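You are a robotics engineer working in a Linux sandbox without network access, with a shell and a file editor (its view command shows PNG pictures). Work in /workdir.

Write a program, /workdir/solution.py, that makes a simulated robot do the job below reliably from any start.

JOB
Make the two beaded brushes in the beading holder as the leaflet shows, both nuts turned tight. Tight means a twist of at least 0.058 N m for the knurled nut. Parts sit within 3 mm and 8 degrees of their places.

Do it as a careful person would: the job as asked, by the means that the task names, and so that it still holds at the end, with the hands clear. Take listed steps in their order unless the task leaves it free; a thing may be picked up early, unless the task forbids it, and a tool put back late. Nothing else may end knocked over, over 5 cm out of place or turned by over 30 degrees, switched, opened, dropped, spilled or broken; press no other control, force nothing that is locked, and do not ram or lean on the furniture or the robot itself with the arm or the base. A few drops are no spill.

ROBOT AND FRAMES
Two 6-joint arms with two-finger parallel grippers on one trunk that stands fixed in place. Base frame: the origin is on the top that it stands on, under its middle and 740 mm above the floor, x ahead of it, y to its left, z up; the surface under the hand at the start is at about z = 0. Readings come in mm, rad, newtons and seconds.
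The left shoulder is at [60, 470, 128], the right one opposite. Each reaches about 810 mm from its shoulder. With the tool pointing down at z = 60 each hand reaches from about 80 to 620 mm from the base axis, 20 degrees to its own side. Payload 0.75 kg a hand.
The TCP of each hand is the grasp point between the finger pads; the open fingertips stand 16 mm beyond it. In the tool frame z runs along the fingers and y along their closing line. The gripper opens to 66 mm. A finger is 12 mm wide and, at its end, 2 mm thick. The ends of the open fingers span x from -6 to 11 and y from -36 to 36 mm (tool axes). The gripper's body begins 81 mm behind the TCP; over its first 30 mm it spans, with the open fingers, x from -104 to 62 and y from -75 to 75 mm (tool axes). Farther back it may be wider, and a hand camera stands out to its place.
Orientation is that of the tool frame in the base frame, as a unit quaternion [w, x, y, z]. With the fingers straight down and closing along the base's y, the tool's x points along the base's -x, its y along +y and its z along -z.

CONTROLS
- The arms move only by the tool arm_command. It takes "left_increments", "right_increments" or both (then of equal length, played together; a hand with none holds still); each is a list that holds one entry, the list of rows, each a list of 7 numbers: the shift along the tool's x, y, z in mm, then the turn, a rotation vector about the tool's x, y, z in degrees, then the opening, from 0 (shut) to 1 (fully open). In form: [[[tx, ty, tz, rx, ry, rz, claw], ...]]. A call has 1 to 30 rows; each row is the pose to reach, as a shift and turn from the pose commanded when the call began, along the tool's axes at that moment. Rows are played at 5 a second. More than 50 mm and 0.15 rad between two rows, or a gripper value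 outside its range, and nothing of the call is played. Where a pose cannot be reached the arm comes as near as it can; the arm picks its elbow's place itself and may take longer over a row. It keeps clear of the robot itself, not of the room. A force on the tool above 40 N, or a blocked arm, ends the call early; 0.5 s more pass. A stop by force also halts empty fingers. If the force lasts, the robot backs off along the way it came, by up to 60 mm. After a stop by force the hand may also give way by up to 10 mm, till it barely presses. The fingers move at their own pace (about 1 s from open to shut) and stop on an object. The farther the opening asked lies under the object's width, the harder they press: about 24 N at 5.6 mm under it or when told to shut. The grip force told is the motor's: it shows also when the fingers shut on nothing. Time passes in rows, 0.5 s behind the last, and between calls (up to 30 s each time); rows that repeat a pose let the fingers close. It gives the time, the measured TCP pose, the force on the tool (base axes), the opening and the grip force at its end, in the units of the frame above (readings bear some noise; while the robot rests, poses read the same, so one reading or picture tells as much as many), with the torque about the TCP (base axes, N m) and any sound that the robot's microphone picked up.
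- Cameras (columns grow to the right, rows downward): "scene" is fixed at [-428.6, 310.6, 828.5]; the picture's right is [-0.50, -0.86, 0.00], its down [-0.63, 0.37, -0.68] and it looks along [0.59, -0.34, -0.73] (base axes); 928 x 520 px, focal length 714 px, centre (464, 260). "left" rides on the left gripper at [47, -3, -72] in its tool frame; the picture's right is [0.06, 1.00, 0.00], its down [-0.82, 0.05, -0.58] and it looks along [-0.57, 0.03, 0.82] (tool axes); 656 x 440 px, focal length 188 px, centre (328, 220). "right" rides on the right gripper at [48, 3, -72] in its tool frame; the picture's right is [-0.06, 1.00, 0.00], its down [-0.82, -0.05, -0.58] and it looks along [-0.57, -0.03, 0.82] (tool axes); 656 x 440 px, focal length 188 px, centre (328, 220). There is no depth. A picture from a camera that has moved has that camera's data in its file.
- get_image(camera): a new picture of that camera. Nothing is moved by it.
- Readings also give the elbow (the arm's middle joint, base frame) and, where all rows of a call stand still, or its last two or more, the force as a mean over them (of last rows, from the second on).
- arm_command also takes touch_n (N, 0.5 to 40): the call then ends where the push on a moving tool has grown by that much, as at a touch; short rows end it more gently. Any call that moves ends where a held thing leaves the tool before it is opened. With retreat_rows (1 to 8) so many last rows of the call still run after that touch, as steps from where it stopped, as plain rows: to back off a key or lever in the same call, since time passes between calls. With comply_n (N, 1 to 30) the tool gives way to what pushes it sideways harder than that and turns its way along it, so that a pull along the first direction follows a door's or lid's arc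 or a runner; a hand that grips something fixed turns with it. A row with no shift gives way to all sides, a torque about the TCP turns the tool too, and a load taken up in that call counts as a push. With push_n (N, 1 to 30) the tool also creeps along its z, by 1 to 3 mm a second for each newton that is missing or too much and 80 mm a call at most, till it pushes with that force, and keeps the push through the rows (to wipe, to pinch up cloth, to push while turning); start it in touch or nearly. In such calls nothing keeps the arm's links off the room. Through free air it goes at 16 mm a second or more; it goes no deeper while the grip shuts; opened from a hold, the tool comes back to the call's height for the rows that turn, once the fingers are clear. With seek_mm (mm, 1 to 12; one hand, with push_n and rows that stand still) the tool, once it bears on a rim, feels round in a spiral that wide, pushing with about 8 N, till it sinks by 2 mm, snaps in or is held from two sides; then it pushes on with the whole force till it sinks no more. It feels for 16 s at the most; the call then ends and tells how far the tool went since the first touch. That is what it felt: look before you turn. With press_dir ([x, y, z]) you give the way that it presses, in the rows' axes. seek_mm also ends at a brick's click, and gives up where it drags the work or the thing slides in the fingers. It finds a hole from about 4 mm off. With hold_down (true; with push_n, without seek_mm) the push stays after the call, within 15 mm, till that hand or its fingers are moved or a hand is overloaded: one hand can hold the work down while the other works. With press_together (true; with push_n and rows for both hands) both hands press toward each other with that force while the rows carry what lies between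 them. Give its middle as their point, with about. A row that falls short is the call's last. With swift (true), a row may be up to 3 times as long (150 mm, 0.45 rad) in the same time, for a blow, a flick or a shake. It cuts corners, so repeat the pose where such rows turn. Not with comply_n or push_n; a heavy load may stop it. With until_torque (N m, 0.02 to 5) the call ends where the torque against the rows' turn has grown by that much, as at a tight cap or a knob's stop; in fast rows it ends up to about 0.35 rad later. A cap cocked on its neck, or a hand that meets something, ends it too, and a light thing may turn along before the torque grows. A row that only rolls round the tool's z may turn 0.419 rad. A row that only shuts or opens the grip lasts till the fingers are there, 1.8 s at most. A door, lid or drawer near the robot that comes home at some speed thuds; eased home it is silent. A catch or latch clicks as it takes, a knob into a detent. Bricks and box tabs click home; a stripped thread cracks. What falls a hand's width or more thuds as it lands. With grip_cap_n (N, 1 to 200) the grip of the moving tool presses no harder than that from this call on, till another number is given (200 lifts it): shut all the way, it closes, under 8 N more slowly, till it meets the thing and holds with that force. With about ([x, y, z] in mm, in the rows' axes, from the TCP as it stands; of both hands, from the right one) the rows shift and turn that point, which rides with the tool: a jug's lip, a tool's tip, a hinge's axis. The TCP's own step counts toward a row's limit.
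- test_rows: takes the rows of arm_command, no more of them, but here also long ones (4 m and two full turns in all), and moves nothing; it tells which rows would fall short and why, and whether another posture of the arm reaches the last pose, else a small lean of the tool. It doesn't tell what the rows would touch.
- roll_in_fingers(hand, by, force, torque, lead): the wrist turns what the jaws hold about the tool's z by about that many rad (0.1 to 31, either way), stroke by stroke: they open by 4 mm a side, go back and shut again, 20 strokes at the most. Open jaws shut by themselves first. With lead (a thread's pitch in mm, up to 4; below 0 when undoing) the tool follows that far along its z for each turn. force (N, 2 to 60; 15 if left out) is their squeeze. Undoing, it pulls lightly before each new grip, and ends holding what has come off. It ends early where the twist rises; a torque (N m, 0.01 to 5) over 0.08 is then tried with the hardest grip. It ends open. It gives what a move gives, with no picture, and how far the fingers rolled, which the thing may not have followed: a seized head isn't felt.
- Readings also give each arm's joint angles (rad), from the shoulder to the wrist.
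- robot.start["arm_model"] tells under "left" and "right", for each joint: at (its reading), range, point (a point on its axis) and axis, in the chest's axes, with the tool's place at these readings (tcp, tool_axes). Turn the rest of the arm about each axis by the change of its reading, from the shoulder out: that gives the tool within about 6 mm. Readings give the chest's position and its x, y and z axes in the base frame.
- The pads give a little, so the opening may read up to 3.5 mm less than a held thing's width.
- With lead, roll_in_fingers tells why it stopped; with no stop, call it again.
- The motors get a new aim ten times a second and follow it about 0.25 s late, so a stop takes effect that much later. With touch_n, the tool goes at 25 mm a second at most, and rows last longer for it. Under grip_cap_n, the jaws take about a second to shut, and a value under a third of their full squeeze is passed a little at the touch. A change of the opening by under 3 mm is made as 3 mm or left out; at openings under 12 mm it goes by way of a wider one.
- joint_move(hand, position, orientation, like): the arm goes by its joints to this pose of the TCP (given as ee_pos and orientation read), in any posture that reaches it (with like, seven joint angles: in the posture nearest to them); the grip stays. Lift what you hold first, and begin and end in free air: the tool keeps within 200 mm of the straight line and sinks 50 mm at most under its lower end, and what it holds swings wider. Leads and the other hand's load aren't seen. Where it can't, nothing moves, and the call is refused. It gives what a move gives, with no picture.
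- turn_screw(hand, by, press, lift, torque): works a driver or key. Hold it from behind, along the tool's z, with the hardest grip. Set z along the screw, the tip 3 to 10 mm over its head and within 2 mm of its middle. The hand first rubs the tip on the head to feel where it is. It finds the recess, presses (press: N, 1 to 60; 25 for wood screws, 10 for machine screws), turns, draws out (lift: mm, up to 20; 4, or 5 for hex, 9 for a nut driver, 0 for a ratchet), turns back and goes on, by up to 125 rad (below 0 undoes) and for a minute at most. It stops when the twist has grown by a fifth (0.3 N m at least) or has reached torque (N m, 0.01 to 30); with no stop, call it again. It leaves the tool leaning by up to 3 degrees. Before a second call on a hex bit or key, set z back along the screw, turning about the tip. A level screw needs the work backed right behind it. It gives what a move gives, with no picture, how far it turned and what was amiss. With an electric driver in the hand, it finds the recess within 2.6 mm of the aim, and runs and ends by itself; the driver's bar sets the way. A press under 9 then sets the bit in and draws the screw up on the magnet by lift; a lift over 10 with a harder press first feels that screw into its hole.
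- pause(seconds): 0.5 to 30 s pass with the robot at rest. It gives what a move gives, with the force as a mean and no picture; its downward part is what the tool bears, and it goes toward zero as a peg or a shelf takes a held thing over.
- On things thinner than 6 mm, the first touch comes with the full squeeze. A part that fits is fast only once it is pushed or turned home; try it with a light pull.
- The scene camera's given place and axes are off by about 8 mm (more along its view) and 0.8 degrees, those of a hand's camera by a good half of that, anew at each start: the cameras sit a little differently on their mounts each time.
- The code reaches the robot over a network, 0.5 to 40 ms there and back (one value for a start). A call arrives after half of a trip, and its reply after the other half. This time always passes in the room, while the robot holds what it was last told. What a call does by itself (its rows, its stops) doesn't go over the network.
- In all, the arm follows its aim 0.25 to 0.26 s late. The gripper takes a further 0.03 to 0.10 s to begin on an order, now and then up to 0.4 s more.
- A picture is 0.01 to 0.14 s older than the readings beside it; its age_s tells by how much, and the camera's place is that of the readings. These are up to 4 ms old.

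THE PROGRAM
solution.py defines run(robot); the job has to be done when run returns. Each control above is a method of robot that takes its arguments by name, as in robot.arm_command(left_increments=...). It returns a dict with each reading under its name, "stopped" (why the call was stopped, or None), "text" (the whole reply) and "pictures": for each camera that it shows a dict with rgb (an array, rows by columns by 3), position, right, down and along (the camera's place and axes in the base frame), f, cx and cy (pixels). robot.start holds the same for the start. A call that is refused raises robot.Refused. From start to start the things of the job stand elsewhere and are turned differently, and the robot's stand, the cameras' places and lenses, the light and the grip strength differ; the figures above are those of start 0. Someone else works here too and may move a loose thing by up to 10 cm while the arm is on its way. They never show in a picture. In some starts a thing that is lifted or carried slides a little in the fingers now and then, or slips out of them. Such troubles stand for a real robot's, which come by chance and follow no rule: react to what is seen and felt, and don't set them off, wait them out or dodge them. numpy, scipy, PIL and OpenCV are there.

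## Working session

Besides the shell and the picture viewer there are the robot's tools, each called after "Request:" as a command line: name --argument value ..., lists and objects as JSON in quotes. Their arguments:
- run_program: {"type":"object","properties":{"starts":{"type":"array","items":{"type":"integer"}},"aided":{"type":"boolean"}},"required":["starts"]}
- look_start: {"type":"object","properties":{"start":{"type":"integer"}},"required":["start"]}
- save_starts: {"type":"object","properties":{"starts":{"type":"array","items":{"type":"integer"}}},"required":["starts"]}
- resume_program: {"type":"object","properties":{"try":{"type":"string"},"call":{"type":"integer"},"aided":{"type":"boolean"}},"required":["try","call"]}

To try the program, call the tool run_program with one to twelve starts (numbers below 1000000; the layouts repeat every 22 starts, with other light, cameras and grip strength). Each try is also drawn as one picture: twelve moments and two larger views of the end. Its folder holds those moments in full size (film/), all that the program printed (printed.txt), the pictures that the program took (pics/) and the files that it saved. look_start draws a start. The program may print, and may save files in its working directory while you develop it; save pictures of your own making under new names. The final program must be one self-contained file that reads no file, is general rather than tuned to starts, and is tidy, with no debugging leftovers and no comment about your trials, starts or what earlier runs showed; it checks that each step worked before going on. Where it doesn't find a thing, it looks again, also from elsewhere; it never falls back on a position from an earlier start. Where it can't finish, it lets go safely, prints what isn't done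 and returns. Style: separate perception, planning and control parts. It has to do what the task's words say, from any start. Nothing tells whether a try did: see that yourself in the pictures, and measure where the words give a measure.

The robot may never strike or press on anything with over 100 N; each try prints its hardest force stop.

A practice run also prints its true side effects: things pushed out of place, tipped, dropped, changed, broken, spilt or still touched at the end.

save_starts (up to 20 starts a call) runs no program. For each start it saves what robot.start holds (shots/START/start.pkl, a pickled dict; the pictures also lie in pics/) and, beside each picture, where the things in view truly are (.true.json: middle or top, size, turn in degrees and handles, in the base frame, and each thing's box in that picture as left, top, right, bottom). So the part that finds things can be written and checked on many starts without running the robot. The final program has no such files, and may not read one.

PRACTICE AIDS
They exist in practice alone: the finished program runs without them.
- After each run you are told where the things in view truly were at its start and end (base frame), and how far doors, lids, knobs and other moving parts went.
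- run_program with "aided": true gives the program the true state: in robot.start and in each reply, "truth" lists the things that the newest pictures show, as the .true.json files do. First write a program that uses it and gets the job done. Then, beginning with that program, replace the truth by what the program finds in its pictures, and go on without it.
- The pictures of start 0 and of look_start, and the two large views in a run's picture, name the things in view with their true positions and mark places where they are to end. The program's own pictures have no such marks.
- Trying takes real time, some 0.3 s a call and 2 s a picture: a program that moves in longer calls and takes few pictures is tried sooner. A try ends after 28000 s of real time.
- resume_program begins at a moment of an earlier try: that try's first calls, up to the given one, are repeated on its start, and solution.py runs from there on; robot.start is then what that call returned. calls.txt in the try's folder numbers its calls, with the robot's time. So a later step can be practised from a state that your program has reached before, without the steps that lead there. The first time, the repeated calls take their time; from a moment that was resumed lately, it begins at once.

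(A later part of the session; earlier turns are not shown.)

```bash
cd /workdir && ls && wc -l src/*.py && cat src/00_head.py src/10_facts.py
```

```text
build.py
calib.pkl
devhook.py
dv.py
e1.py
e2.py
e3.py
e4.py
fx.pkl
kin.pkl
load.py
old
pics
plot.py
runs
sheet.py
shots
solution.py
src
start0
t1.py
t2.py
t3.py
t4.py
t5.py
t6.py
t7.py
t8.py
v
  166 src/00_head.py
  113 src/10_facts.py
  102 src/20_kinematics.py
  135 src/30_vision.py
  206 src/32_station.py
  209 src/34_parts.py
  173 src/40_paths.py
   93 src/42_grasps.py
  171 src/50_control.py
   79 src/60_bench.py
 1447 total
"""Makes the two beaded brushes in the beading holder.

Parts of this file:
  GEOMETRY    poses and simple solids
  FACTS       sizes of the things, and the leaflet's recipe
  KINEMATICS  the arm's model and its calibration
  PERCEPTION  finding the station, the leaflet, the parts and what a hand holds
  PLANNING    clearance, paths and grasps
  CONTROL     moving the arms
  JOB         the steps of the leaflet, each one checked

Lengths are in mm and angles in rad. A pose is a 4 x 4 matrix; most functions take stacks of them.
"""
import itertools
from copy import copy
from dataclasses import dataclass, field, replace
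from functools import cached_property

import cv2
import numpy as np
from scipy import ndimage
from scipy.sparse.csgraph import dijkstra
from scipy.spatial.transform import Rotation


class Trouble(Exception):
    """A step has not worked."""


# ======================================================================================================
# GEOMETRY
# ======================================================================================================

X, Y, Z = 0, 1, 2
DEG = np.pi / 180
UP = np.array([0.0, 0.0, 1.0])


def shift(x=0.0, y=0.0, z=0.0):
    """The pose that is only shifted."""
    offset = np.stack(np.broadcast_arrays(x, y, z), axis=-1)
    pose = np.tile(np.eye(4), offset.shape[:-1] + (1, 1))
    pose[..., :3, 3] = offset
    return pose


def turn(axis, angle):
    """The pose that is only turned about the x, y or z axis."""
    pose = shift(np.zeros(np.shape(angle)))
    i, j = (axis + 1) % 3, (axis + 2) % 3
    pose[..., i, i] = pose[..., j, j] = np.cos(angle)
    pose[..., j, i] = np.sin(angle)
    pose[..., i, j] = -np.sin(angle)
    return pose


def on_table(x, y, yaw, z=0.0):
    return shift(x, y, z) @ turn(Z, yaw)


def nudge(step):
    """The pose given by six numbers: a shift and a rotation vector."""
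    step = np.asarray(step, float)
    pose = shift(step[..., 0], step[..., 1], step[..., 2])
    turns = Rotation.from_rotvec(step[..., 3:].reshape(-1, 3)).as_matrix()
    pose[..., :3, :3] = turns.reshape(step.shape[:-1] + (3, 3))
    return pose


def gap(first, second):
    """The six numbers that nudge the first pose into the second."""
    between = inverse(first) @ second
    turns = Rotation.from_matrix(between[..., :3, :3].reshape(-1, 3, 3)).as_rotvec()
    return np.concatenate([place(between), turns.reshape(between.shape[:-2] + (3,))], axis=-1)


def inverse(pose):
    result = np.array(pose)
    result[..., :3, :3] = np.swapaxes(pose[..., :3, :3], -1, -2)
    result[..., :3, 3] = -np.einsum("...ij,...j->...i", result[..., :3, :3], place(pose))
    return result


def place(pose):
    return pose[..., :3, 3]


def axis_of(pose, axis):
    return pose[..., :3, axis]


def carry(pose, points):
    """Points that are given in the frame of a pose, in the frame that the pose is given in."""
    return np.asarray(points, float) @ np.swapaxes(pose[..., :3, :3], -1, -2) + place(pose)[..., None, :]


def length(vectors):
    return np.linalg.norm(vectors, axis=-1)


def unit(vectors):
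    return vectors / np.maximum(length(vectors), 1e-9)[..., None]


def wrap(angle, period=2 * np.pi):
    return (angle + period / 2) % period - period / 2


def heading(vectors):
    return np.arctan2(vectors[..., 1], vectors[..., 0])


def slant(vectors):
    """The angle between unit vectors and the vertical."""
    return np.arccos(np.clip(vectors[..., 2], -1, 1))


def pointing(position, direction):
    """A pose whose z axis has this direction and whose y axis is level."""
    return on_table(*position[:2], heading(direction), position[2]) @ turn(Y, slant(unit(direction)))


def grid(*axes):
    """All combinations of the given values, one in each row."""
    return np.stack(np.meshgrid(*map(np.atleast_1d, axes), indexing="ij"), axis=-1).reshape(-1, len(axes)) * 1.0


def slopes(function, values, step=1e-4):
    """The value of a function that takes stacks of vectors, and its Jacobian."""
    results = function(values + np.vstack([np.zeros(len(values)), step * np.eye(len(values))]))
    return results[0], np.moveaxis(results[1:] - results[0], 0, -1) / step


@dataclass
class Solid:
    """A box, or a cylinder about its z axis, given by its middle and its half sizes."""
    name: str
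    pose: np.ndarray
    half: tuple
    round: bool = False

    def moved(self, pose):
        return replace(self, pose=pose @ self.pose)


def block(name, x, y, size, bottom=0.0):
    return Solid(name, shift(x, y, bottom + size[2] / 2), tuple(np.divide(size, 2)))


def cylinder(name, start, end, radius):
    start, end = np.array(start, float), np.array(end, float)
    return Solid(name, pointing((start + end) / 2, end - start), (radius, radius, length(end - start) / 2), True)


def distances(solids, points):
    """How far the points lie outside each solid; the solids run along the last axis."""
    inward = inverse(np.array([solid.pose for solid in solids])).astype(np.float32)
    half = np.array([solid.half for solid in solids], np.float32)
    is_round = np.array([solid.round for solid in solids])
    flat = np.asarray(points, np.float32).reshape(-1, 3)
    x, y, z = (np.abs(flat @ inward[:, k, :3].T + inward[:, k, 3]) for k in (X, Y, Z))
    x[:, is_round], y[:, is_round] = np.sqrt(x[:, is_round] ** 2 + y[:, is_round] ** 2), 0
    x, y, z = x - half[:, X], y - half[:, Y], z - half[:, Z]
    outside = np.sqrt(np.maximum(x, 0) ** 2 + np.maximum(y, 0) ** 2 + np.maximum(z, 0) ** 2)
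    inside = np.minimum(np.maximum(np.maximum(x, y), z), 0)
    return (outside + inside).reshape(np.shape(points)[:-1] + (len(solids),))
# ======================================================================================================
# FACTS
# ======================================================================================================

# The station: the holder, the pin board and the brush rest. Its frame lies on the table under the
# holder's middle; seen from the holder's label, x points away and y to the left.
HOLDER_TOP = 67.6
HOLDER = block("holder", 0, 0, (59.8, 169.7, HOLDER_TOP))
BOARD = block("board", 0, 275, (109.6, 269.2, 8))
REST = block("rest", 12.3, -235, (144.8, 149.7, 5.2))
WOODWORK = (HOLDER, BOARD, REST)
SOCKET_SIZE = (16.8, 27.8)
SOCKET_Y = {"left": 42.0, "right": -42.0}
FITTINGS = (
    [block("bracket", 0, y, (22, 20, 6)) for y in (-95, 95)]
    + [cylinder("pin", (x, 275 + y, 8), (x, 275 + y, 17), 1.5) for x, y in grid((-29, 29), np.arange(-108, 109, 54))]
    + [block("notch", 53, y, (10, 18, 28)) for y in (-197, -273)]
)

# The leaflet stands like an easel. Its frame lies under its middle, and its face looks toward -x.
LEAFLET_WIDTH, LEAFLET_DEPTH, LEAFLET_HEIGHT, LEAFLET_LEAN = 420.0, 193.0, 265.0, 26 * DEG
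LEAFLET_SLOPE = LEAFLET_HEIGHT / np.cos(LEAFLET_LEAN)
LEAFLET_FOOT = shift(-LEAFLET_DEPTH / 2) @ turn(Y, LEAFLET_LEAN)
LEAFLET = (
    Solid("leaflet", LEAFLET_FOOT @ shift(10, 0, LEAFLET_SLOPE / 2), (10, LEAFLET_WIDTH / 2, LEAFLET_SLOPE / 2)),
    block("leaflet", 62, 0, (70, LEAFLET_WIDTH, LEAFLET_HEIGHT)),
    block("leaflet", 20, 0, (130, LEAFLET_WIDTH, 100)),
)

# The robot's own post, in the base frame, and the foot of an arm, about its shoulder.
POST = (
    cylinder("post", (0, 0, 0), (0, 0, 36), 51),
    cylinder("post", (3, 0, 0), (3, 0, 100), 38),
    cylinder("post", (10, 0, 90), (-160, 0, 570), 21),
)
ARM_FOOT = (
    cylinder("foot", (0, 0, 0), (0, 0, 25), 118),
    cylinder("foot", (0, 0, 0), (0, 0, 85), 103),
    cylinder("foot", (0, 0, 0), (0, 0, 155), 62),
    block("foot", -130, 0, (130, 96, 55)),
)

FULL_OPENING = 66.0
FINGERTIP = np.array([4.0, 0.0, 16.0])


def rings(*profile, squash=1.0):
    """Corners of a turned body about z, from pairs of radius and z; squash narrows it along x."""
    angles = np.linspace(0, 2 * np.pi, 28, endpoint=False)
    return np.vstack([np.c_[r * squash * np.cos(angles), r * np.sin(angles), np.full(len(angles), z)] for r, z in profile])


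@dataclass(frozen=True, eq=False)
class Shape:
    """A thing made of convex pieces, with its bore or rod along z. Width is what the fingers span."""
    name: str
    width: float
    height: float
    pieces: tuple
    bored: bool = True

    @cached_property
    def corners(self):
        return np.vstack(self.pieces)

    def reach_down(self, pose):
        """How far it reaches below its frame's origin."""
        return -(pose[..., 2, :3] @ self.corners.T).min(axis=-1)


ROUND = Shape("round bead", 21, 18, (rings(*[(np.sqrt(10.4 ** 2 - z ** 2), z) for z in np.linspace(-9, 9, 11)]),))
DISC = Shape("disc bead", 24, 10, (rings((10.6, -5), (11.8, -3.4), (11.8, 3.4), (10.6, 5)),))
BARREL = Shape("barrel bead", 17, 20, (rings(*[(8.5 - 0.022 * z ** 2, z) for z in np.linspace(-10, 10, 7)]),))
CUBE = Shape("cube bead", 16, 16, (np.vstack([grid(*[(-h, h) for h in half]) for half in np.eye(3) + 6.9]),))
NUT = Shape("knurled nut", 17, 17, (rings((7.2, -8.5), (8.5, -5), (8.5, 4), (6.5, 8.5)),), bored=False)

# A brush's frame lies in the underside of its collar, with the rod along z and the head wide along y.
COLLAR_HEIGHT, ROD_TIP, HEAD_LENGTH = 3.0, 75.0, 60.0
BRISTLES = rings((13, -27), (13, -42), (11.5, -51), (8, -57), (3, -HEAD_LENGTH), squash=0.58)
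FERRULE = rings((13, -27), (13, 0), squash=0.6)
COLLAR = rings((13.5, 0), (13.5, COLLAR_HEIGHT))
ROD = rings((2, COLLAR_HEIGHT), (2, ROD_TIP))
BRUSH = Shape("brush", 4, ROD_TIP + HEAD_LENGTH, (BRISTLES, FERRULE, COLLAR, ROD), bored=False)

# Tints as ranges of hue (degrees) and of strength, measured from the table's colour; see chroma().
TINTS = {
    "wood": ((-47, -19), (0.24, 0.57)), "pale": ((-8, 75), (0.09, 0.27)), "golden": ((-88, -49), (0.33, 2)),
    "pink": ((11, 34), (0.33, 0.9)), "purple": ((45, 75), (0.35, 2)), "blue": ((95, 130), (0.35, 2)),
    "teal": ((155, 195), (0.3, 2)), "green": ((-145, -110), (0.3, 2)), "red": ((-12, 9), (0.7, 2)),
    "brown": ((-19, 2), (0.27, 0.5)),
}


@dataclass(frozen=True, eq=False)
class Kind:
    name: str
    shape: Shape
    tint: str


KINDS = {kind.name: kind for kind in (
    Kind("pink round bead", ROUND, "pink"), Kind("blue round bead", ROUND, "blue"), Kind("red round bead", ROUND, "red"),
    Kind("gold disc bead", DISC, "golden"), Kind("silver disc bead", DISC, "pale"),
    Kind("white cube bead", CUBE, "pale"), Kind("teal cube bead", CUBE, "teal"), Kind("green cube bead", CUBE, "green"),
    Kind("purple barrel bead", BARREL, "purple"), Kind("yellow barrel bead", BARREL, "golden"),
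    Kind("knurled nut", NUT, "golden"),
    Kind("pink blush brush", BRUSH, "pink"), Kind("brown contour brush", BRUSH, "brown"))}

# The leaflet's steps: what goes into or onto each socket, from the bottom up.
RECIPE = {
    "left": ("pink blush brush", "pink round bead", "gold disc bead", "white cube bead", "purple barrel bead", "knurled nut"),
    "right": ("brown contour brush", "teal cube bead", "yellow barrel bead", "silver disc bead", "blue round bead", "knurled nut"),
}
```

```bash
cd /workdir && cat src/20_kinematics.py src/30_vision.py
```

```text
# ======================================================================================================
# KINEMATICS
# ======================================================================================================

JOINTS = [0, 1, 3, 4, 5, 6]
TOOL_ALONG_ARM = turn(Y, np.pi / 2)


class Chain:
    """An arm with a waist, a shoulder, an elbow and a wrist whose three axes meet."""

    def __init__(self, model, chest_height):
        points = np.array(model["point"])
        self.base = shift(*points[1] + chest_height * UP)
        upper = points[3] - points[1]
        self.upper = length(upper)
        self.fore = length(points[5] - points[3])
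        self.hand = length(model["tcp"] - points[5])
        self.mirror = np.sign(model["axis"][0][Z])
        outward = np.cross(model["axis"][1], UP)
        self.crank = np.arctan2(upper @ outward, upper[Z]) - model["at"][1]
        self.limits = np.array(model["range"])[JOINTS].T

    @property
    def shoulder(self):
        return place(self.base)

    def frames(self, joints):
        """The elbow's place, the wrist's place and the tool's pose."""
        waist, shoulder, elbow, roll, bend, spin = np.moveaxis(joints, -1, 0)
        plane = self.base @ turn(Z, self.mirror * waist)
        at_elbow = plane @ turn(Y, shoulder + self.crank) @ shift(z=self.upper)
        at_wrist = at_elbow @ turn(Y, elbow - self.crank - np.pi / 2) @ shift(self.fore)
        hand = at_wrist @ turn(X, self.mirror * roll) @ turn(Y, bend) @ turn(X, self.mirror * spin)
        return place(at_elbow), place(at_wrist), hand @ shift(self.hand) @ TOOL_ALONG_ARM

    def tool(self, joints):
        return self.frames(joints)[2]

    def solve(self, tool):
        """The joint angles for a pose of the tool, with the elbow up; NaN where it is out of reach."""
        tool = inverse(self.base) @ tool
        wrist = place(tool) - self.hand * axis_of(tool, Z)
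        span, rise = length(wrist), np.arctan2(wrist[..., Z], length(wrist[..., :2]))
        with np.errstate(invalid="ignore"):
            at_shoulder = np.arccos((self.upper ** 2 + span ** 2 - self.fore ** 2) / (2 * self.upper * span))
            at_wrist = np.arccos((self.fore ** 2 + span ** 2 - self.upper ** 2) / (2 * self.fore * span))
        shoulder, dip = np.pi / 2 - rise - at_shoulder - self.crank, at_wrist - rise
        hand = turn(Y, -dip) @ turn(Z, -heading(wrist)) @ tool @ TOOL_ALONG_ARM.T
        return np.stack([
            self.mirror * heading(wrist), shoulder, dip - shoulder + np.pi / 2,
            self.mirror * np.arctan2(hand[..., 1, 0], -hand[..., 2, 0]),
            np.arccos(np.clip(hand[..., 0, 0], -1, 1)),
            self.mirror * np.arctan2(hand[..., 0, 1], hand[..., 0, 2])], axis=-1)

    def ease(self, joints):
        """How far a posture lies from the joints' ends, a stretched elbow and a straight wrist."""
        low = np.maximum(self.limits[0] + 0.09, (-2.6, -1.0, 0.6, -2.0, 0.3, -np.inf))
        high = np.minimum(self.limits[1] - 0.09, (2.6, 1.2, 2.8, 2.0, np.inf, np.inf))
        return np.nan_to_num(np.minimum(joints - low, high - joints).min(axis=-1), nan=-1.0)

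    def weight(self, joints):
        """The torque (N m) that the arm's own weight puts on each joint."""
        step = 1e-4
        elbow, wrist, tool = self.frames(joints[..., None, :] + np.vstack([np.zeros(6), step * np.eye(6)]))
        hand = place(tool @ shift(5, 0, -110))
        energy = 9.81e-3 * (0.72 * elbow[..., Z] + 0.65 * wrist[..., Z] + 0.6 * hand[..., Z])
        return (energy[..., :1] - energy[..., 1:]) / step


class Calibration:
    """What lies between an arm's readings and the truth: each joint's zero and its flex under the arm's
    weight, the seat of the hand's camera, and the stand of the arm's foot."""
    ZEROS, FLEX, SEAT, STAND = slice(0, 6), slice(6, 12), slice(12, 18), slice(18, 24)
    SPREAD = np.r_[[2 * DEG] * 6, 1e-6, 5e-4, 1e-3, 4e-3, 4e-3, 1e-6,
                   [5.0] * 3, [0.5 * DEG] * 3, 3.5, 3.5, 2.0, 0.45 * DEG, 0.45 * DEG, 1e-6]

    def __init__(self, nominal, given_seat):
        self.nominal, self.given_seat = nominal, given_seat
        self.chain = copy(nominal)
        self.values = np.zeros(len(self.SPREAD))

    def adopt(self, values):
        self.values = values
        self.chain.base = self.nominal.base @ nudge(values[self.STAND])

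    def error(self, joints, values=None):
        """True joint angles less those read."""
        values = self.values if values is None else values
        return values[..., self.ZEROS] + values[..., self.FLEX] * self.nominal.weight(joints)

    def as_read(self, joints):
        return joints - self.error(joints - self.error(joints))

    def seat(self, values=None):
        """The camera's pose in the tool frame."""
        return self.given_seat @ nudge((self.values if values is None else values)[..., self.SEAT])

    def camera(self, joints_read, values=None):
        values = self.values if values is None else values
        stand = self.nominal.base @ nudge(values[..., self.STAND]) @ inverse(self.nominal.base)
        return stand @ self.nominal.tool(joints_read + self.error(joints_read, values)) @ self.seat(values)
# ======================================================================================================
# PERCEPTION: pictures
# ======================================================================================================

def picture_pose(picture):
    """The camera's pose as the picture tells it: x to the right, y down, z along the view."""
    pose = shift(*picture["position"])
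    pose[:3, :3] = Rotation.from_matrix(np.stack([picture[k] for k in ("right", "down", "along")], 1)).as_matrix()
    return pose


def chroma(rgb):
    """The logarithms of red and of blue over green; shade leaves them nearly as they are."""
    logs = np.log(rgb + 8.0)
    return logs[..., ::2] - logs[..., 1:2]


def has_tint(colours, name):
    """Whether colours that are scaled to the table's have one of the TINTS, or are the table's own."""
    tint, light = chroma(colours), colours.mean(axis=-1)
    if name == "table":
        return (length((tint - (0.01, -0.02)) / (0.08, 0.13)) < 1) & (light > 30) & (light < 145)
    (low, high), (least, most) = TINTS[name]
    strength = length(tint)
    return (((heading(tint) / DEG - low) % 360 < high - low) & (strength > least) & (strength < most)
            & (light > (48 if name == "pale" else 24)))


def table_colour(rgb, seed=None):
    """The colour of the table, which is the greenest of the large areas, in this camera's cast."""
    pixels = cv2.blur(rgb, (3, 3))[::3, ::3].reshape(-1, 3).astype(np.float32)
    pixels = pixels[pixels.mean(axis=1) > 60]
    tints = chroma(pixels)
    if seed is None:
        low, high = np.percentile(tints[:, 0], (2, 8))
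        seed = np.median(pixels[(tints[:, 0] >= low) & (tints[:, 0] <= high)], axis=0)
    for _ in range(4):
        near = length((tints - chroma(seed)) / (0.05, 0.09)) < 1
        if near.sum() > 600:
            seed = np.median(pixels[near], axis=0)
    return seed


@dataclass
class View:
    """A picture with its camera. Colours are judged against the table's."""
    rgb: np.ndarray
    focal: float
    centre: np.ndarray
    pose: np.ndarray
    table: np.ndarray
    masks: dict = field(default_factory=dict)

    @classmethod
    def of(cls, picture, pose, table=None):
        centre = np.array([picture["cx"], picture["cy"]]) - 0.5
        return cls(picture["rgb"], picture["f"], centre, pose, table_colour(picture["rgb"], table))

    @cached_property
    def colour(self):
        """The picture, scaled so that the table in full light is (100, 100, 100)."""
        return cv2.GaussianBlur(self.rgb.astype(np.float32), (0, 0), 0.6) * np.float32(100 / self.table)

    @cached_property
    def smooth(self):
        return cv2.GaussianBlur(self.colour, (0, 0), 0.7)

    def mask(self, tint):
        if tint not in self.masks:
            self.masks[tint] = has_tint(self.smooth, tint)
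        return self.masks[tint]

    def seen_from(self, frame):
        """The same picture with its camera's pose given in another frame."""
        view = copy(self)
        view.pose = inverse(frame) @ self.pose
        return view

    def project(self, points, pose=None):
        """Pixels of points in the base frame; NaN for those behind the camera."""
        local = carry(inverse(self.pose if pose is None else pose), points)
        depth = np.where(local[..., 2:] > 5, local[..., 2:], np.nan)
        return local[..., :2] / depth * self.focal + self.centre

    def rays(self, pixels):
        flat = (np.asarray(pixels) - self.centre) / self.focal
        return unit(np.concatenate([flat, np.ones_like(flat[..., :1])], axis=-1) @ self.pose[:3, :3].T)

    def at_height(self, pixels, z):
        """Where the pixels' rays meet a level plane."""
        rays = self.rays(pixels)
        return place(self.pose) + rays * ((z - place(self.pose)[Z]) / rays[..., Z])[..., None]

    def shows(self, pixels, border=0):
        return np.all((pixels >= border) & (pixels <= np.array(self.rgb.shape[1::-1]) - 1 - border), axis=-1)


def sample(image, pixels):
    """The image's values at these pixels, and zero outside it."""
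    pixels = np.nan_to_num(pixels, nan=-9.0).clip(-9, 9999).astype(np.float32)
    rows = pixels.reshape(-1, pixels.shape[-2], 2)
    values = cv2.remap(np.asarray(image, np.float32), rows, None, cv2.INTER_LINEAR)
    return values.reshape(pixels.shape[:-1] + image.shape[2:])


EDGE_STEP = 0.5


def profiles(view, pixels, normals, reach):
    """Colours along lines across an outline: the offsets, and for each offset the colour a little
    inside it, just inside it, just outside it and a little outside it."""
    offsets = np.arange(-reach - 2, reach + 2.01, EDGE_STEP)
    colours = sample(view.colour, pixels[:, None] + offsets[:, None] * normals[:, None])
    return offsets[4:-4], (colours[:, :-8], colours[:, 3:-5], colours[:, 5:-3], colours[:, 8:])


def best_edges(offsets, strength, allowed, least):
    """On each line, the offset of the strongest allowed edge, nearer ones being preferred, or NaN."""
    before, here, after = strength[:, :-2], strength[:, 1:-1], strength[:, 2:]
    peaks = allowed[:, 1:-1] & (here >= before) & (here >= after) & (here > least)
    best = np.argmax(peaks * here * np.exp(-0.5 * (offsets[1:-1] / offsets[-1]) ** 2), axis=1)
    pick = np.arange(len(best)), best
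    bend = np.minimum(before[pick] - 2 * here[pick] + after[pick], -1e-6)
    return np.where(peaks[pick], offsets[1:-1][best] + 0.5 * EDGE_STEP * (before[pick] - after[pick]) / bend, np.nan)


def robust_fit(residuals, values, prior, scale, rounds=4):
    """Values near zero (prior: their inverse covariance) that make most residuals small.
    Gives them, the residuals, and the normal equations of the residuals alone."""
    for _ in range(rounds):
        errors, jacobian = map(np.nan_to_num, slopes(residuals, values))
        weighted = jacobian.T / (scale ** 2 + errors ** 2)
        information, pull = weighted @ jacobian, weighted @ (jacobian @ values - errors)
        values = np.linalg.solve(information + prior, pull)
    return values, residuals(values[None])[0], (information, pull)
```

```bash
cd /workdir && cat src/32_station.py
```

```text
# ======================================================================================================
# PERCEPTION: the station, the leaflet and the cameras' true poses
# ======================================================================================================

def rim(solid, margin, z, spacing=22.0):
    """Points round a block's outline, that far outside it, at a height."""
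    half = np.add(solid.half[:2], margin)
    xs, ys = (np.linspace(-h, h, int(2 * h / spacing) + 2) for h in half)
    points = np.vstack([grid(xs, (-half[Y], half[Y]), z), grid((-half[X], half[X]), ys[1:-1], z)])
    return points + place(solid.pose) * (1, 1, 0)


def top_of(solid):
    return place(solid.pose)[Z] + solid.half[Z]


WOOD_INSIDE = np.vstack([rim(solid, -margin, top_of(solid)) for solid in WOODWORK for margin in (6, 22)])
WOOD_OUTSIDE = np.vstack([rim(solid, 10, 0) for solid in WOODWORK])
LEAFLET_INSIDE = carry(LEAFLET_FOOT, grid(0, np.linspace(-1, 1, 11) * (LEAFLET_WIDTH / 2 - 5), (6, 25, 90, 190, 285)))
LEAFLET_OUTSIDE = np.vstack([
    grid(-LEAFLET_DEPTH / 2 - np.array([6, 25]), np.linspace(-1, 1, 11) * LEAFLET_WIDTH / 2, 0),
    grid(-LEAFLET_DEPTH / 2 + np.array([0, 20, 40]), np.array([-1, 1]) * (LEAFLET_WIDTH / 2 + 6), 0)])


def evidence(view, material):
    """Images that speak for a thing of this material, and for the free table beside it."""
    thing, table = (view.mask(name).astype(np.float32) for name in (material, "table"))
    return thing - table, table - 0.5 * thing


def find_on_table(views, material, inside, outside, around, reach, swing):
    """The pose of a large thing on the table, from points that lie on it and beside it. The search
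    spans +-reach and +-swing about a pose. Also gives the pictures' support for it, from -1 to 1."""
    images = [evidence(view, material) for view in views]
    cell, yaw_step = 20.0, 8 * DEG

    def support(points, side):
        points = carry(around, points)
        return sum(sample(image[side], view.project(points)) for view, image in zip(views, images))

    def marks(trials):
        poses = on_table(*trials.T)
        return support(carry(poses, inside), 0).mean(axis=-1) + support(carry(poses, outside), 1).mean(axis=-1)

    cells = np.arange(-45, 46) * cell
    plane = grid(cells, cells, 0).reshape(len(cells), len(cells), 3)
    layers = [(support(plane + z * UP, side) / len(points), points[points[:, Z] == z])
              for side, points in enumerate((inside, outside)) for z in np.unique(points[:, Z])]
    rough = []
    for yaw in np.arange(-swing, swing + 1e-6, yaw_step):
        total = sum(np.roll(layer, (-round(x / cell), -round(y / cell)), axis=(0, 1))
                    for layer, points in layers for x, y, _ in carry(turn(Z, yaw), points))
        total[length(plane) > reach] = -np.inf
        rough.append((total.max(), *plane.reshape(-1, 3)[np.argmax(total), :2], yaw))
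    fine = []
    for _, *best in sorted(rough)[-4:]:
        for size in (0.6, 0.3, 0.15, 0.07):
            trials = best + grid(*[np.arange(-2, 3)] * 3) * (cell, cell, yaw_step) * size
            scores = marks(trials)
            best = trials[scores > scores.max() - 1e-3].mean(axis=0)
        fine.append((scores.max(), *best))
    score, *best = max(fine)
    return around @ on_table(*best), score / (2 * len(views))


def find_station(views):
    return find_on_table(views, "wood", WOOD_INSIDE, WOOD_OUTSIDE, np.eye(4), 450, np.pi)


def find_leaflet(views, station):
    """The leaflet stands behind the station and faces it."""
    return find_on_table(views, "pale", LEAFLET_INSIDE, LEAFLET_OUTSIDE, station @ shift(270), 230, 40 * DEG)


def station_edges():
    """Points on the woodwork's edges and the sockets' rims: places, directions, the normals of the
    two faces that meet there, and whether each is on a socket."""
    rows, axes = [], np.eye(3)

    def add(middle, along, half, first, second, is_socket, spacing):
        for t in np.linspace(-1, 1, int(2 * half / spacing)) * (half - 3):
            rows.append((middle + t * along, along, first, second, is_socket))

    for solid, k, u, v in itertools.product(WOODWORK, (X, Y, Z), (-1, 1), (-1, 1)):
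        i, j = (k + 1) % 3, (k + 2) % 3
        middle = place(solid.pose) + axes[i] * u * solid.half[i] + axes[j] * v * solid.half[j]
        add(middle, axes[k], solid.half[k], axes[i] * u, axes[j] * v, False, 6 if solid is HOLDER else 10)
    for y, k, u in itertools.product(SOCKET_Y.values(), (X, Y), (-1, 1)):
        middle = (0, y, HOLDER_TOP) + axes[1 - k] * u * SOCKET_SIZE[1 - k] / 2
        add(middle, axes[k], SOCKET_SIZE[k] / 2, UP, -axes[1 - k] * u, True, 4)
    return [np.array(column) for column in zip(*rows)]


STATION_EDGES = station_edges()


def match_station(view, camera, reach, open_sockets):
    """Edge points of the station with the pixels and normals at which the picture shows them.
    The camera's pose is given in the station's frame."""
    points, along, first, second, is_socket = STATION_EDGES
    facing = [np.sum((place(camera) - points) * normal, axis=1) > 0 for normal in (first, second)]
    pixels = view.project(points, camera)
    seen = np.where(is_socket, facing[0] & open_sockets, facing[0] != facing[1]) & view.shows(pixels, 5)
    if not seen.any():
        return points[seen], pixels[seen], pixels[seen]
    points, pixels, is_socket = points[seen], pixels[seen], is_socket[seen, None]
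    outward = second[seen] + np.where(is_socket, 0, first[seen])
    normals = unit(view.project(points + 0.1 * along[seen], camera) - pixels)[:, ::-1] * (-1, 1)
    normals *= np.sign(np.sum((view.project(points + 0.1 * outward, camera) - pixels) * normals, axis=1))[:, None]
    offsets, (inner, before, after, outer) = profiles(view, pixels, normals, reach)
    drop, red_inside, red_outside = before - after, chroma(inner)[..., 0], chroma(outer)[..., 0]
    into_socket = (red_outside > 0.15) & (outer.sum(axis=-1) < 0.75 * inner.sum(axis=-1))
    onto_table = (red_outside < 0.13) & (outer.mean(axis=-1) > 32)
    found = best_edges(offsets, np.where(is_socket, drop.mean(axis=-1), drop[..., 0] - drop[..., 1]),
                       (red_inside > 0.2) & np.where(is_socket, into_socket, onto_table), 3.0)
    good = np.isfinite(found)
    return points[good], (pixels + found[:, None] * normals)[good], normals[good]


def rough_camera(view, camera, covariance):
    """The nudge, among those likely, that lays the woodwork best over the wood in the picture."""
    images = [cv2.GaussianBlur(image, (0, 0), 1.5) for image in evidence(view, "wood")]
    random, mean, spread = np.random.default_rng(0), np.zeros(6), covariance
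    for _ in range(7):
        trials = random.multivariate_normal(mean, spread, 500)
        marks = sum(sample(image, view.project(points, camera @ nudge(trials))).sum(axis=-1)
                    for image, points in zip(images, (WOOD_INSIDE, WOOD_OUTSIDE)))
        marks -= 0.5 * np.sum(trials @ np.linalg.inv(covariance) * trials, axis=1)
        best = trials[np.argsort(marks)[-40:]]
        mean, spread = best.mean(axis=0), 1.5 * np.cov(best.T) + 1e-3 * covariance
    return mean


@dataclass
class Fix:
    """A hand camera's pose in the station's frame, measured in one picture."""
    pose: np.ndarray
    covariance: np.ndarray


def fix_camera(view, camera, covariance, open_sockets):
    """Measures the camera's pose from the station's edges, starting at a guess; None if it can't."""
    rough = np.trace(covariance[3:, 3:]) > (0.8 * DEG) ** 2
    values, prior = rough_camera(view, camera, covariance) if rough else np.zeros(6), np.linalg.inv(covariance)
    for reach in (9, 6, 4, 2.5, 2) if rough else (5, 3, 2):
        points, pixels, normals = match_station(view, camera @ nudge(values), reach, open_sockets)
        if len(points) < 25:
            return None
        values, errors, (information, pull) = robust_fit(
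            lambda v: np.sum((view.project(points, camera @ nudge(v)) - pixels) * normals, axis=-1),
            values, prior, 0.25 * reach)
    if np.mean(np.abs(errors) < 0.8) < 0.7:
        return None
    spread = np.linalg.inv(information + 0.01 * prior)
    return Fix(camera @ nudge(spread @ (pull + 0.01 * prior @ values)), spread)


CAMERA_JITTER = np.diag(np.r_[[0.3] * 3, [0.08 * DEG] * 3] ** 2)


class Surveyor:
    """Finds the station's pose and the arms' calibrations together, from fixes of the hand cameras."""
    STATION_SPREAD = np.array([20.0, 20.0, 2.5 * DEG])

    def __init__(self, station, calibrations):
        self.guess, self.calibrations, self.fixes = station, calibrations, []
        self.spread = np.concatenate([self.STATION_SPREAD] + [Calibration.SPREAD] * len(calibrations))
        self.values, self.covariance = np.zeros(len(self.spread)), np.diag(self.spread ** 2)

    def station(self, values=None):
        values = self.values if values is None else values
        return self.guess @ on_table(values[..., 0], values[..., 1], values[..., 2])

    def share(self, hand):
        first = 3 + len(Calibration.SPREAD) * list(self.calibrations).index(hand)
        return slice(first, first + len(Calibration.SPREAD))

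    def camera(self, hand, joints_read, values):
        """A camera's pose in the station's frame."""
        own = values[..., self.share(hand)]
        return inverse(self.station(values)) @ self.calibrations[hand].camera(joints_read, own)

    def expect(self, hand, joints_read):
        """Where the camera should be, and how surely."""
        pose = self.camera(hand, joints_read, self.values)
        _, jacobian = slopes(lambda v: gap(pose, self.camera(hand, joints_read, v)), self.values)
        return pose, jacobian @ self.covariance @ jacobian.T + CAMERA_JITTER

    def add(self, hand, joints_read, fix):
        self.fixes.append((hand, joints_read, fix))
        for _ in range(3):
            information, pull = np.diag(self.spread ** -2), -self.values / self.spread ** 2
            for hand, joints_read, fix in self.fixes:
                error, jacobian = slopes(lambda v: gap(fix.pose, self.camera(hand, joints_read, v)), self.values)
                weight = np.linalg.inv(fix.covariance + CAMERA_JITTER)
                if self.count(hand) > 3 and fix is not self.fixes[-1][2]:
                    weight /= 1 + error @ weight @ error / 40
                information += jacobian.T @ weight @ jacobian
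                pull -= jacobian.T @ weight @ error
            self.covariance = np.linalg.inv(information)
            self.values = self.values + self.covariance @ pull
        for hand, calibration in self.calibrations.items():
            calibration.adopt(self.values[self.share(hand)])

    def count(self, hand):
        return sum(entry[0] == hand for entry in self.fixes)
```

```bash
cd /workdir && cat src/34_parts.py
```

```text
# ======================================================================================================
# PERCEPTION: outlines of parts
# ======================================================================================================

BORE_RADIUS, BORE_MOUTH_DEPTH = 2.7, 1.0


def outline(view, shape, pose, spacing=2.0):
    """Points of a shape (in its own frame) on the outlines of its pieces in a picture, their pixels,
    and the outlines' outward normals. Nearer pieces hide farther ones."""
    eye = place(inverse(pose) @ view.pose)
    rows, covers = [(np.zeros((0, 3)), np.zeros((0, 2)), np.zeros((0, 2)))], []
    for corners in sorted(shape.pieces, key=lambda piece: np.abs(piece[:, Z].mean() - eye[Z]) - np.ptp(piece[:, Z]) / 2):
        pixels = view.project(carry(pose, corners))
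        if np.isnan(pixels).any():
            continue
        hull = cv2.convexHull(pixels.astype(np.float32), returnPoints=False)[:, 0]
        loop = np.r_[hull, hull[0]]
        sides = np.diff(pixels[loop], axis=0)
        side_normals = unit(sides)[:, ::-1] * (1, -1)
        run = np.r_[0, np.cumsum(length(sides))]
        count = int(np.clip(run[-1] / spacing, 24, 70))
        marks = (np.arange(count) + 0.5) / count * run[-1]
        points = np.stack([np.interp(marks, run, column) for column in corners[loop].T], axis=-1)
        at, free = view.project(carry(pose, points)), np.ones(count, bool)
        for cover_normals, cover_limits in covers:
            free &= (at @ cover_normals.T - cover_limits).max(axis=1) > 1
        covers.append((side_normals, np.sum(side_normals * pixels[hull], axis=1)))
        rows.append((points[free], at[free], side_normals[np.searchsorted(run, marks) - 1][free]))
    return [np.vstack(column) for column in zip(*rows)]


def is_backdrop(colours):
    return has_tint(colours, "table") | has_tint(colours, "wood")


def contrast(first, second):
    """How much two colours differ; tint counts more than shade."""
    change = first - second
    shade = unit(first + second)
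    along = np.sum(change * shade, axis=-1)
    return np.sqrt((0.3 * along) ** 2 + np.maximum(np.sum(change ** 2, axis=-1) - along ** 2, 0))


def outline_edges(view, pixels, normals, reach):
    """Offsets from an outline to the edges of a thing that stands out from the table or the wood, and
    which of the outline's points are not lost to the picture's border or to something black."""
    offsets, (inner, before, after, outer) = profiles(view, pixels, normals, reach)
    stands_out = (length(chroma(inner) - chroma(outer)) > 0.07) | (inner.sum(axis=-1) > 1.25 * outer.sum(axis=-1))
    open_to_view = view.shows(pixels, 3) & (outer[:, len(offsets) // 2].mean(axis=-1) > 27)
    found = best_edges(offsets, contrast(before, after), stands_out & is_backdrop(outer), 2.0)
    return np.where(open_to_view, found, np.nan), open_to_view


def bore_mouth(shape, pose, view):
    """The middle of the bore's mouth that faces the camera (in the part's frame), and how squarely it does."""
    facing = axis_of(pose, Z) @ unit(place(view.pose) - place(pose))
    return np.sign(facing) * (shape.height / 2 - BORE_MOUTH_DEPTH) * UP, abs(facing)


def find_bore(view, pixel, radius, reach):
    """The darkest spot of a bore's size near a pixel, and how dark it is against its surround (0 to 1)."""
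    steps = np.arange(-np.ceil(reach + 2.5 * radius), np.ceil(reach + 2.5 * radius) + 0.1, 0.5)
    offsets = grid(steps, steps).reshape(len(steps), len(steps), 2)
    light = sample(view.colour, pixel + offsets).max(axis=-1)
    size = 2 * int(2.4 * radius) + 1
    closed = cv2.morphologyEx(light, cv2.MORPH_CLOSE, cv2.getStructuringElement(cv2.MORPH_ELLIPSE, (size + 6, size + 6)))
    depth = 1 - (light + 5) / (closed + 5)
    smooth = cv2.GaussianBlur(depth, (0, 0), radius) * (length(offsets) <= reach)
    peak = np.unravel_index(np.argmax(smooth), smooth.shape)
    middle = offsets[peak]
    for _ in range(3):
        weights = np.clip(depth / (smooth[peak] + 1e-6) - 0.35, 0, 0.4) * (length(offsets - middle) < 1.5 * radius) + 1e-9
        middle = np.tensordot(weights, offsets, 2) / weights.sum()
    return pixel + middle, float(smooth[peak])


def displaced(pose, steps):
    """A pose shifted, and turned about its own middle, along the axes of the frame it is given in."""
    return shift(*place(pose)) @ nudge(steps) @ shift(*-place(pose)) @ pose


@dataclass
class Match:
    """How a shape fits the pictures: its pose, the share of its outline that lies on edges, and the
    support for its bore being where the pose has it, from -1 to 1."""
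    pose: np.ndarray
    outline: float
    bore: float

    @property
    def score(self):
        return self.outline + 0.3 * self.bore


def fit_shape(views, shape, pose, spread, floor=None, reaches=(5, 3, 2)):
    """Moves a shape until it fits the pictures. Spread tells how far the pose may be off; a part that
    lies on something touches the height floor."""
    values, prior = np.zeros(6), np.diag(np.array(spread, float) ** -2)
    for reach in reaches:
        current, edges, bores, open_count = displaced(pose, values), [], [], 0
        for view in views:
            points, pixels, normals = outline(view, shape, current)
            if len(points) == 0:
                continue
            found, open_to_view = outline_edges(view, pixels, normals, reach)
            good, open_count = np.isfinite(found), open_count + open_to_view.sum()
            edges.append((view, points[good], (pixels + found[:, None] * normals)[good], normals[good]))
            mouth, facing = bore_mouth(shape, current, view)
            if facing > 0.45 and shape is not BRUSH:
                radius = BORE_RADIUS * view.focal / length(place(current) - place(view.pose))
                bores.append((view, mouth, *find_bore(view, view.project(carry(current, [mouth]))[0], radius, reach + 1)))
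        if not edges:
            return Match(pose, 0.0, 0.0)

        def residuals(steps):
            poses = displaced(pose, steps)
            rows = [np.sum((view.project(carry(poses, points)) - pixels) * normals, axis=-1)
                    for view, points, pixels, normals in edges]
            rows += [np.tile(view.project(carry(poses, [mouth]))[:, 0] - pixel, 5)
                     for view, mouth, pixel, depth in bores if shape.bored and depth > 0.3]
            if floor is not None:
                rows.append(np.tile((place(poses)[:, Z] - shape.reach_down(poses) - floor)[:, None], 30))
            return np.concatenate(rows, axis=-1)

        values, errors, _ = robust_fit(residuals, values, prior, 0.3 * reach, rounds=3)
    pose = displaced(pose, values)
    on_edges = np.exp(-0.5 * (errors[:sum(len(edge[1]) for edge in edges)] / 0.7) ** 2).sum()
    marks = [np.clip((depth - 0.25) / 0.2, -1, 1) if length(view.project(carry(pose, [mouth]))[0] - pixel) < 2 or not shape.bored else -1
             for view, mouth, pixel, depth in bores]
    return Match(pose, on_edges / (open_count + 4), np.sum(marks) / len(views) * (1 if shape.bored else -1))


# ======================================================================================================
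# PERCEPTION: finding and telling apart loose things
# ======================================================================================================

@dataclass(eq=False)
class Thing:
    """A loose thing: what it seems to be, where, and the distance from which that was seen."""
    kind: Kind
    pose: np.ndarray
    distance: float

    @property
    def is_upright(self):
        return abs(self.pose[Z, Z]) > np.cos(10 * DEG)


def blobs(view, tint, floor):
    """Places of patches of a tint that have the size of a part. Floor gives the height under a place."""
    mask = cv2.morphologyEx(view.mask(tint).astype(np.uint8), cv2.MORPH_OPEN, np.ones((3, 3), np.uint8))
    count, _, boxes, middles = cv2.connectedComponentsWithStats(mask)
    places = []
    for box, middle in zip(boxes[1:], middles[1:]):
        ray = view.rays(middle)
        if ray[Z] > -0.35 or not view.shows(middle, 8):
            continue
        spot = view.at_height(middle, floor(view.at_height(middle, 12.0)) + 9)
        scale = length(spot - place(view.pose)) / view.focal * (ray @ axis_of(view.pose, Z))
        area = box[cv2.CC_STAT_AREA] * scale ** 2 * (ray @ axis_of(view.pose, Z))
        if 45 < area < 1100 and max(box[2:4]) * scale < 60:
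            places.append(spot)
    return places


def resting_poses(shape, spot, floor, upright):
    """Ways in which a shape may stand upright, or else lie, at a place."""
    if upright:
        turns = turn(Z, np.arange(0, 90, 22.5) * DEG if shape is CUBE else np.zeros(1))
    else:
        turns = turn(Z, np.arange(0, 360 if shape is NUT else 180, 22.5) * DEG) @ turn(Y, np.pi / 2)
    return shift(spot[X], spot[Y], floor + shape.reach_down(turns)) @ turns


def tint_support(views, kind, pose):
    """How far the colour inside a golden part speaks for its kind: the yellow bead is plain and vivid."""
    if kind.tint != "golden":
        return 0.0
    inside = carry(pose, kind.shape.corners * 0.7)
    tints = chroma(np.vstack([sample(view.colour, view.project(inside)) for view in views]))
    yellowness = (-np.median(tints[:, 1] + tints[:, 0]) - 0.45) / 0.1
    return 0.1 * np.clip(yellowness, -1, 1) * (1 if kind.shape is BARREL else -1)


def identify(views, tint, spot, floor, upright_only=False):
    """The kind and the match that explain best what lies at a place."""
    results = []
    for upright in (True,) if upright_only else (True, False):
        for kind in KINDS.values():
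            if kind.tint == tint and kind.shape is not BRUSH:
                for pose in resting_poses(kind.shape, spot, floor, upright):
                    match = fit_shape(views, kind.shape, pose, (5, 5, 1, 0.005, 0.005, 0.3), floor, (6, 3, 2))
                    results.append((match.score + tint_support(views, kind, match.pose) + 0.05 * upright, kind, match))
        _, kind, match = max(results, key=lambda result: result[0])
        if match.outline > 0.5 and match.bore > 0.5 and kind.shape is not NUT:
            break
    return kind, match


def find_brush(views, kind, guess):
    """Fits a brush that lies near a guess."""
    return fit_shape(views, BRUSH, guess, (4, 4, 2, 0.04, 0.04, 0.08), None, (7, 5, 3, 2))


def find_held(view, shape, guess):
    """Fits a held thing; the view and the guess are given in the tool frame."""
    spread = (3, 0.4, 3, 0.01, 0.1, 0.01) if shape is not BRUSH else (3, 1, 3, 0.02, 0.1, 0.02)
    return fit_shape([view], shape, guess, spread, None, (7, 4, 3, 2))
```

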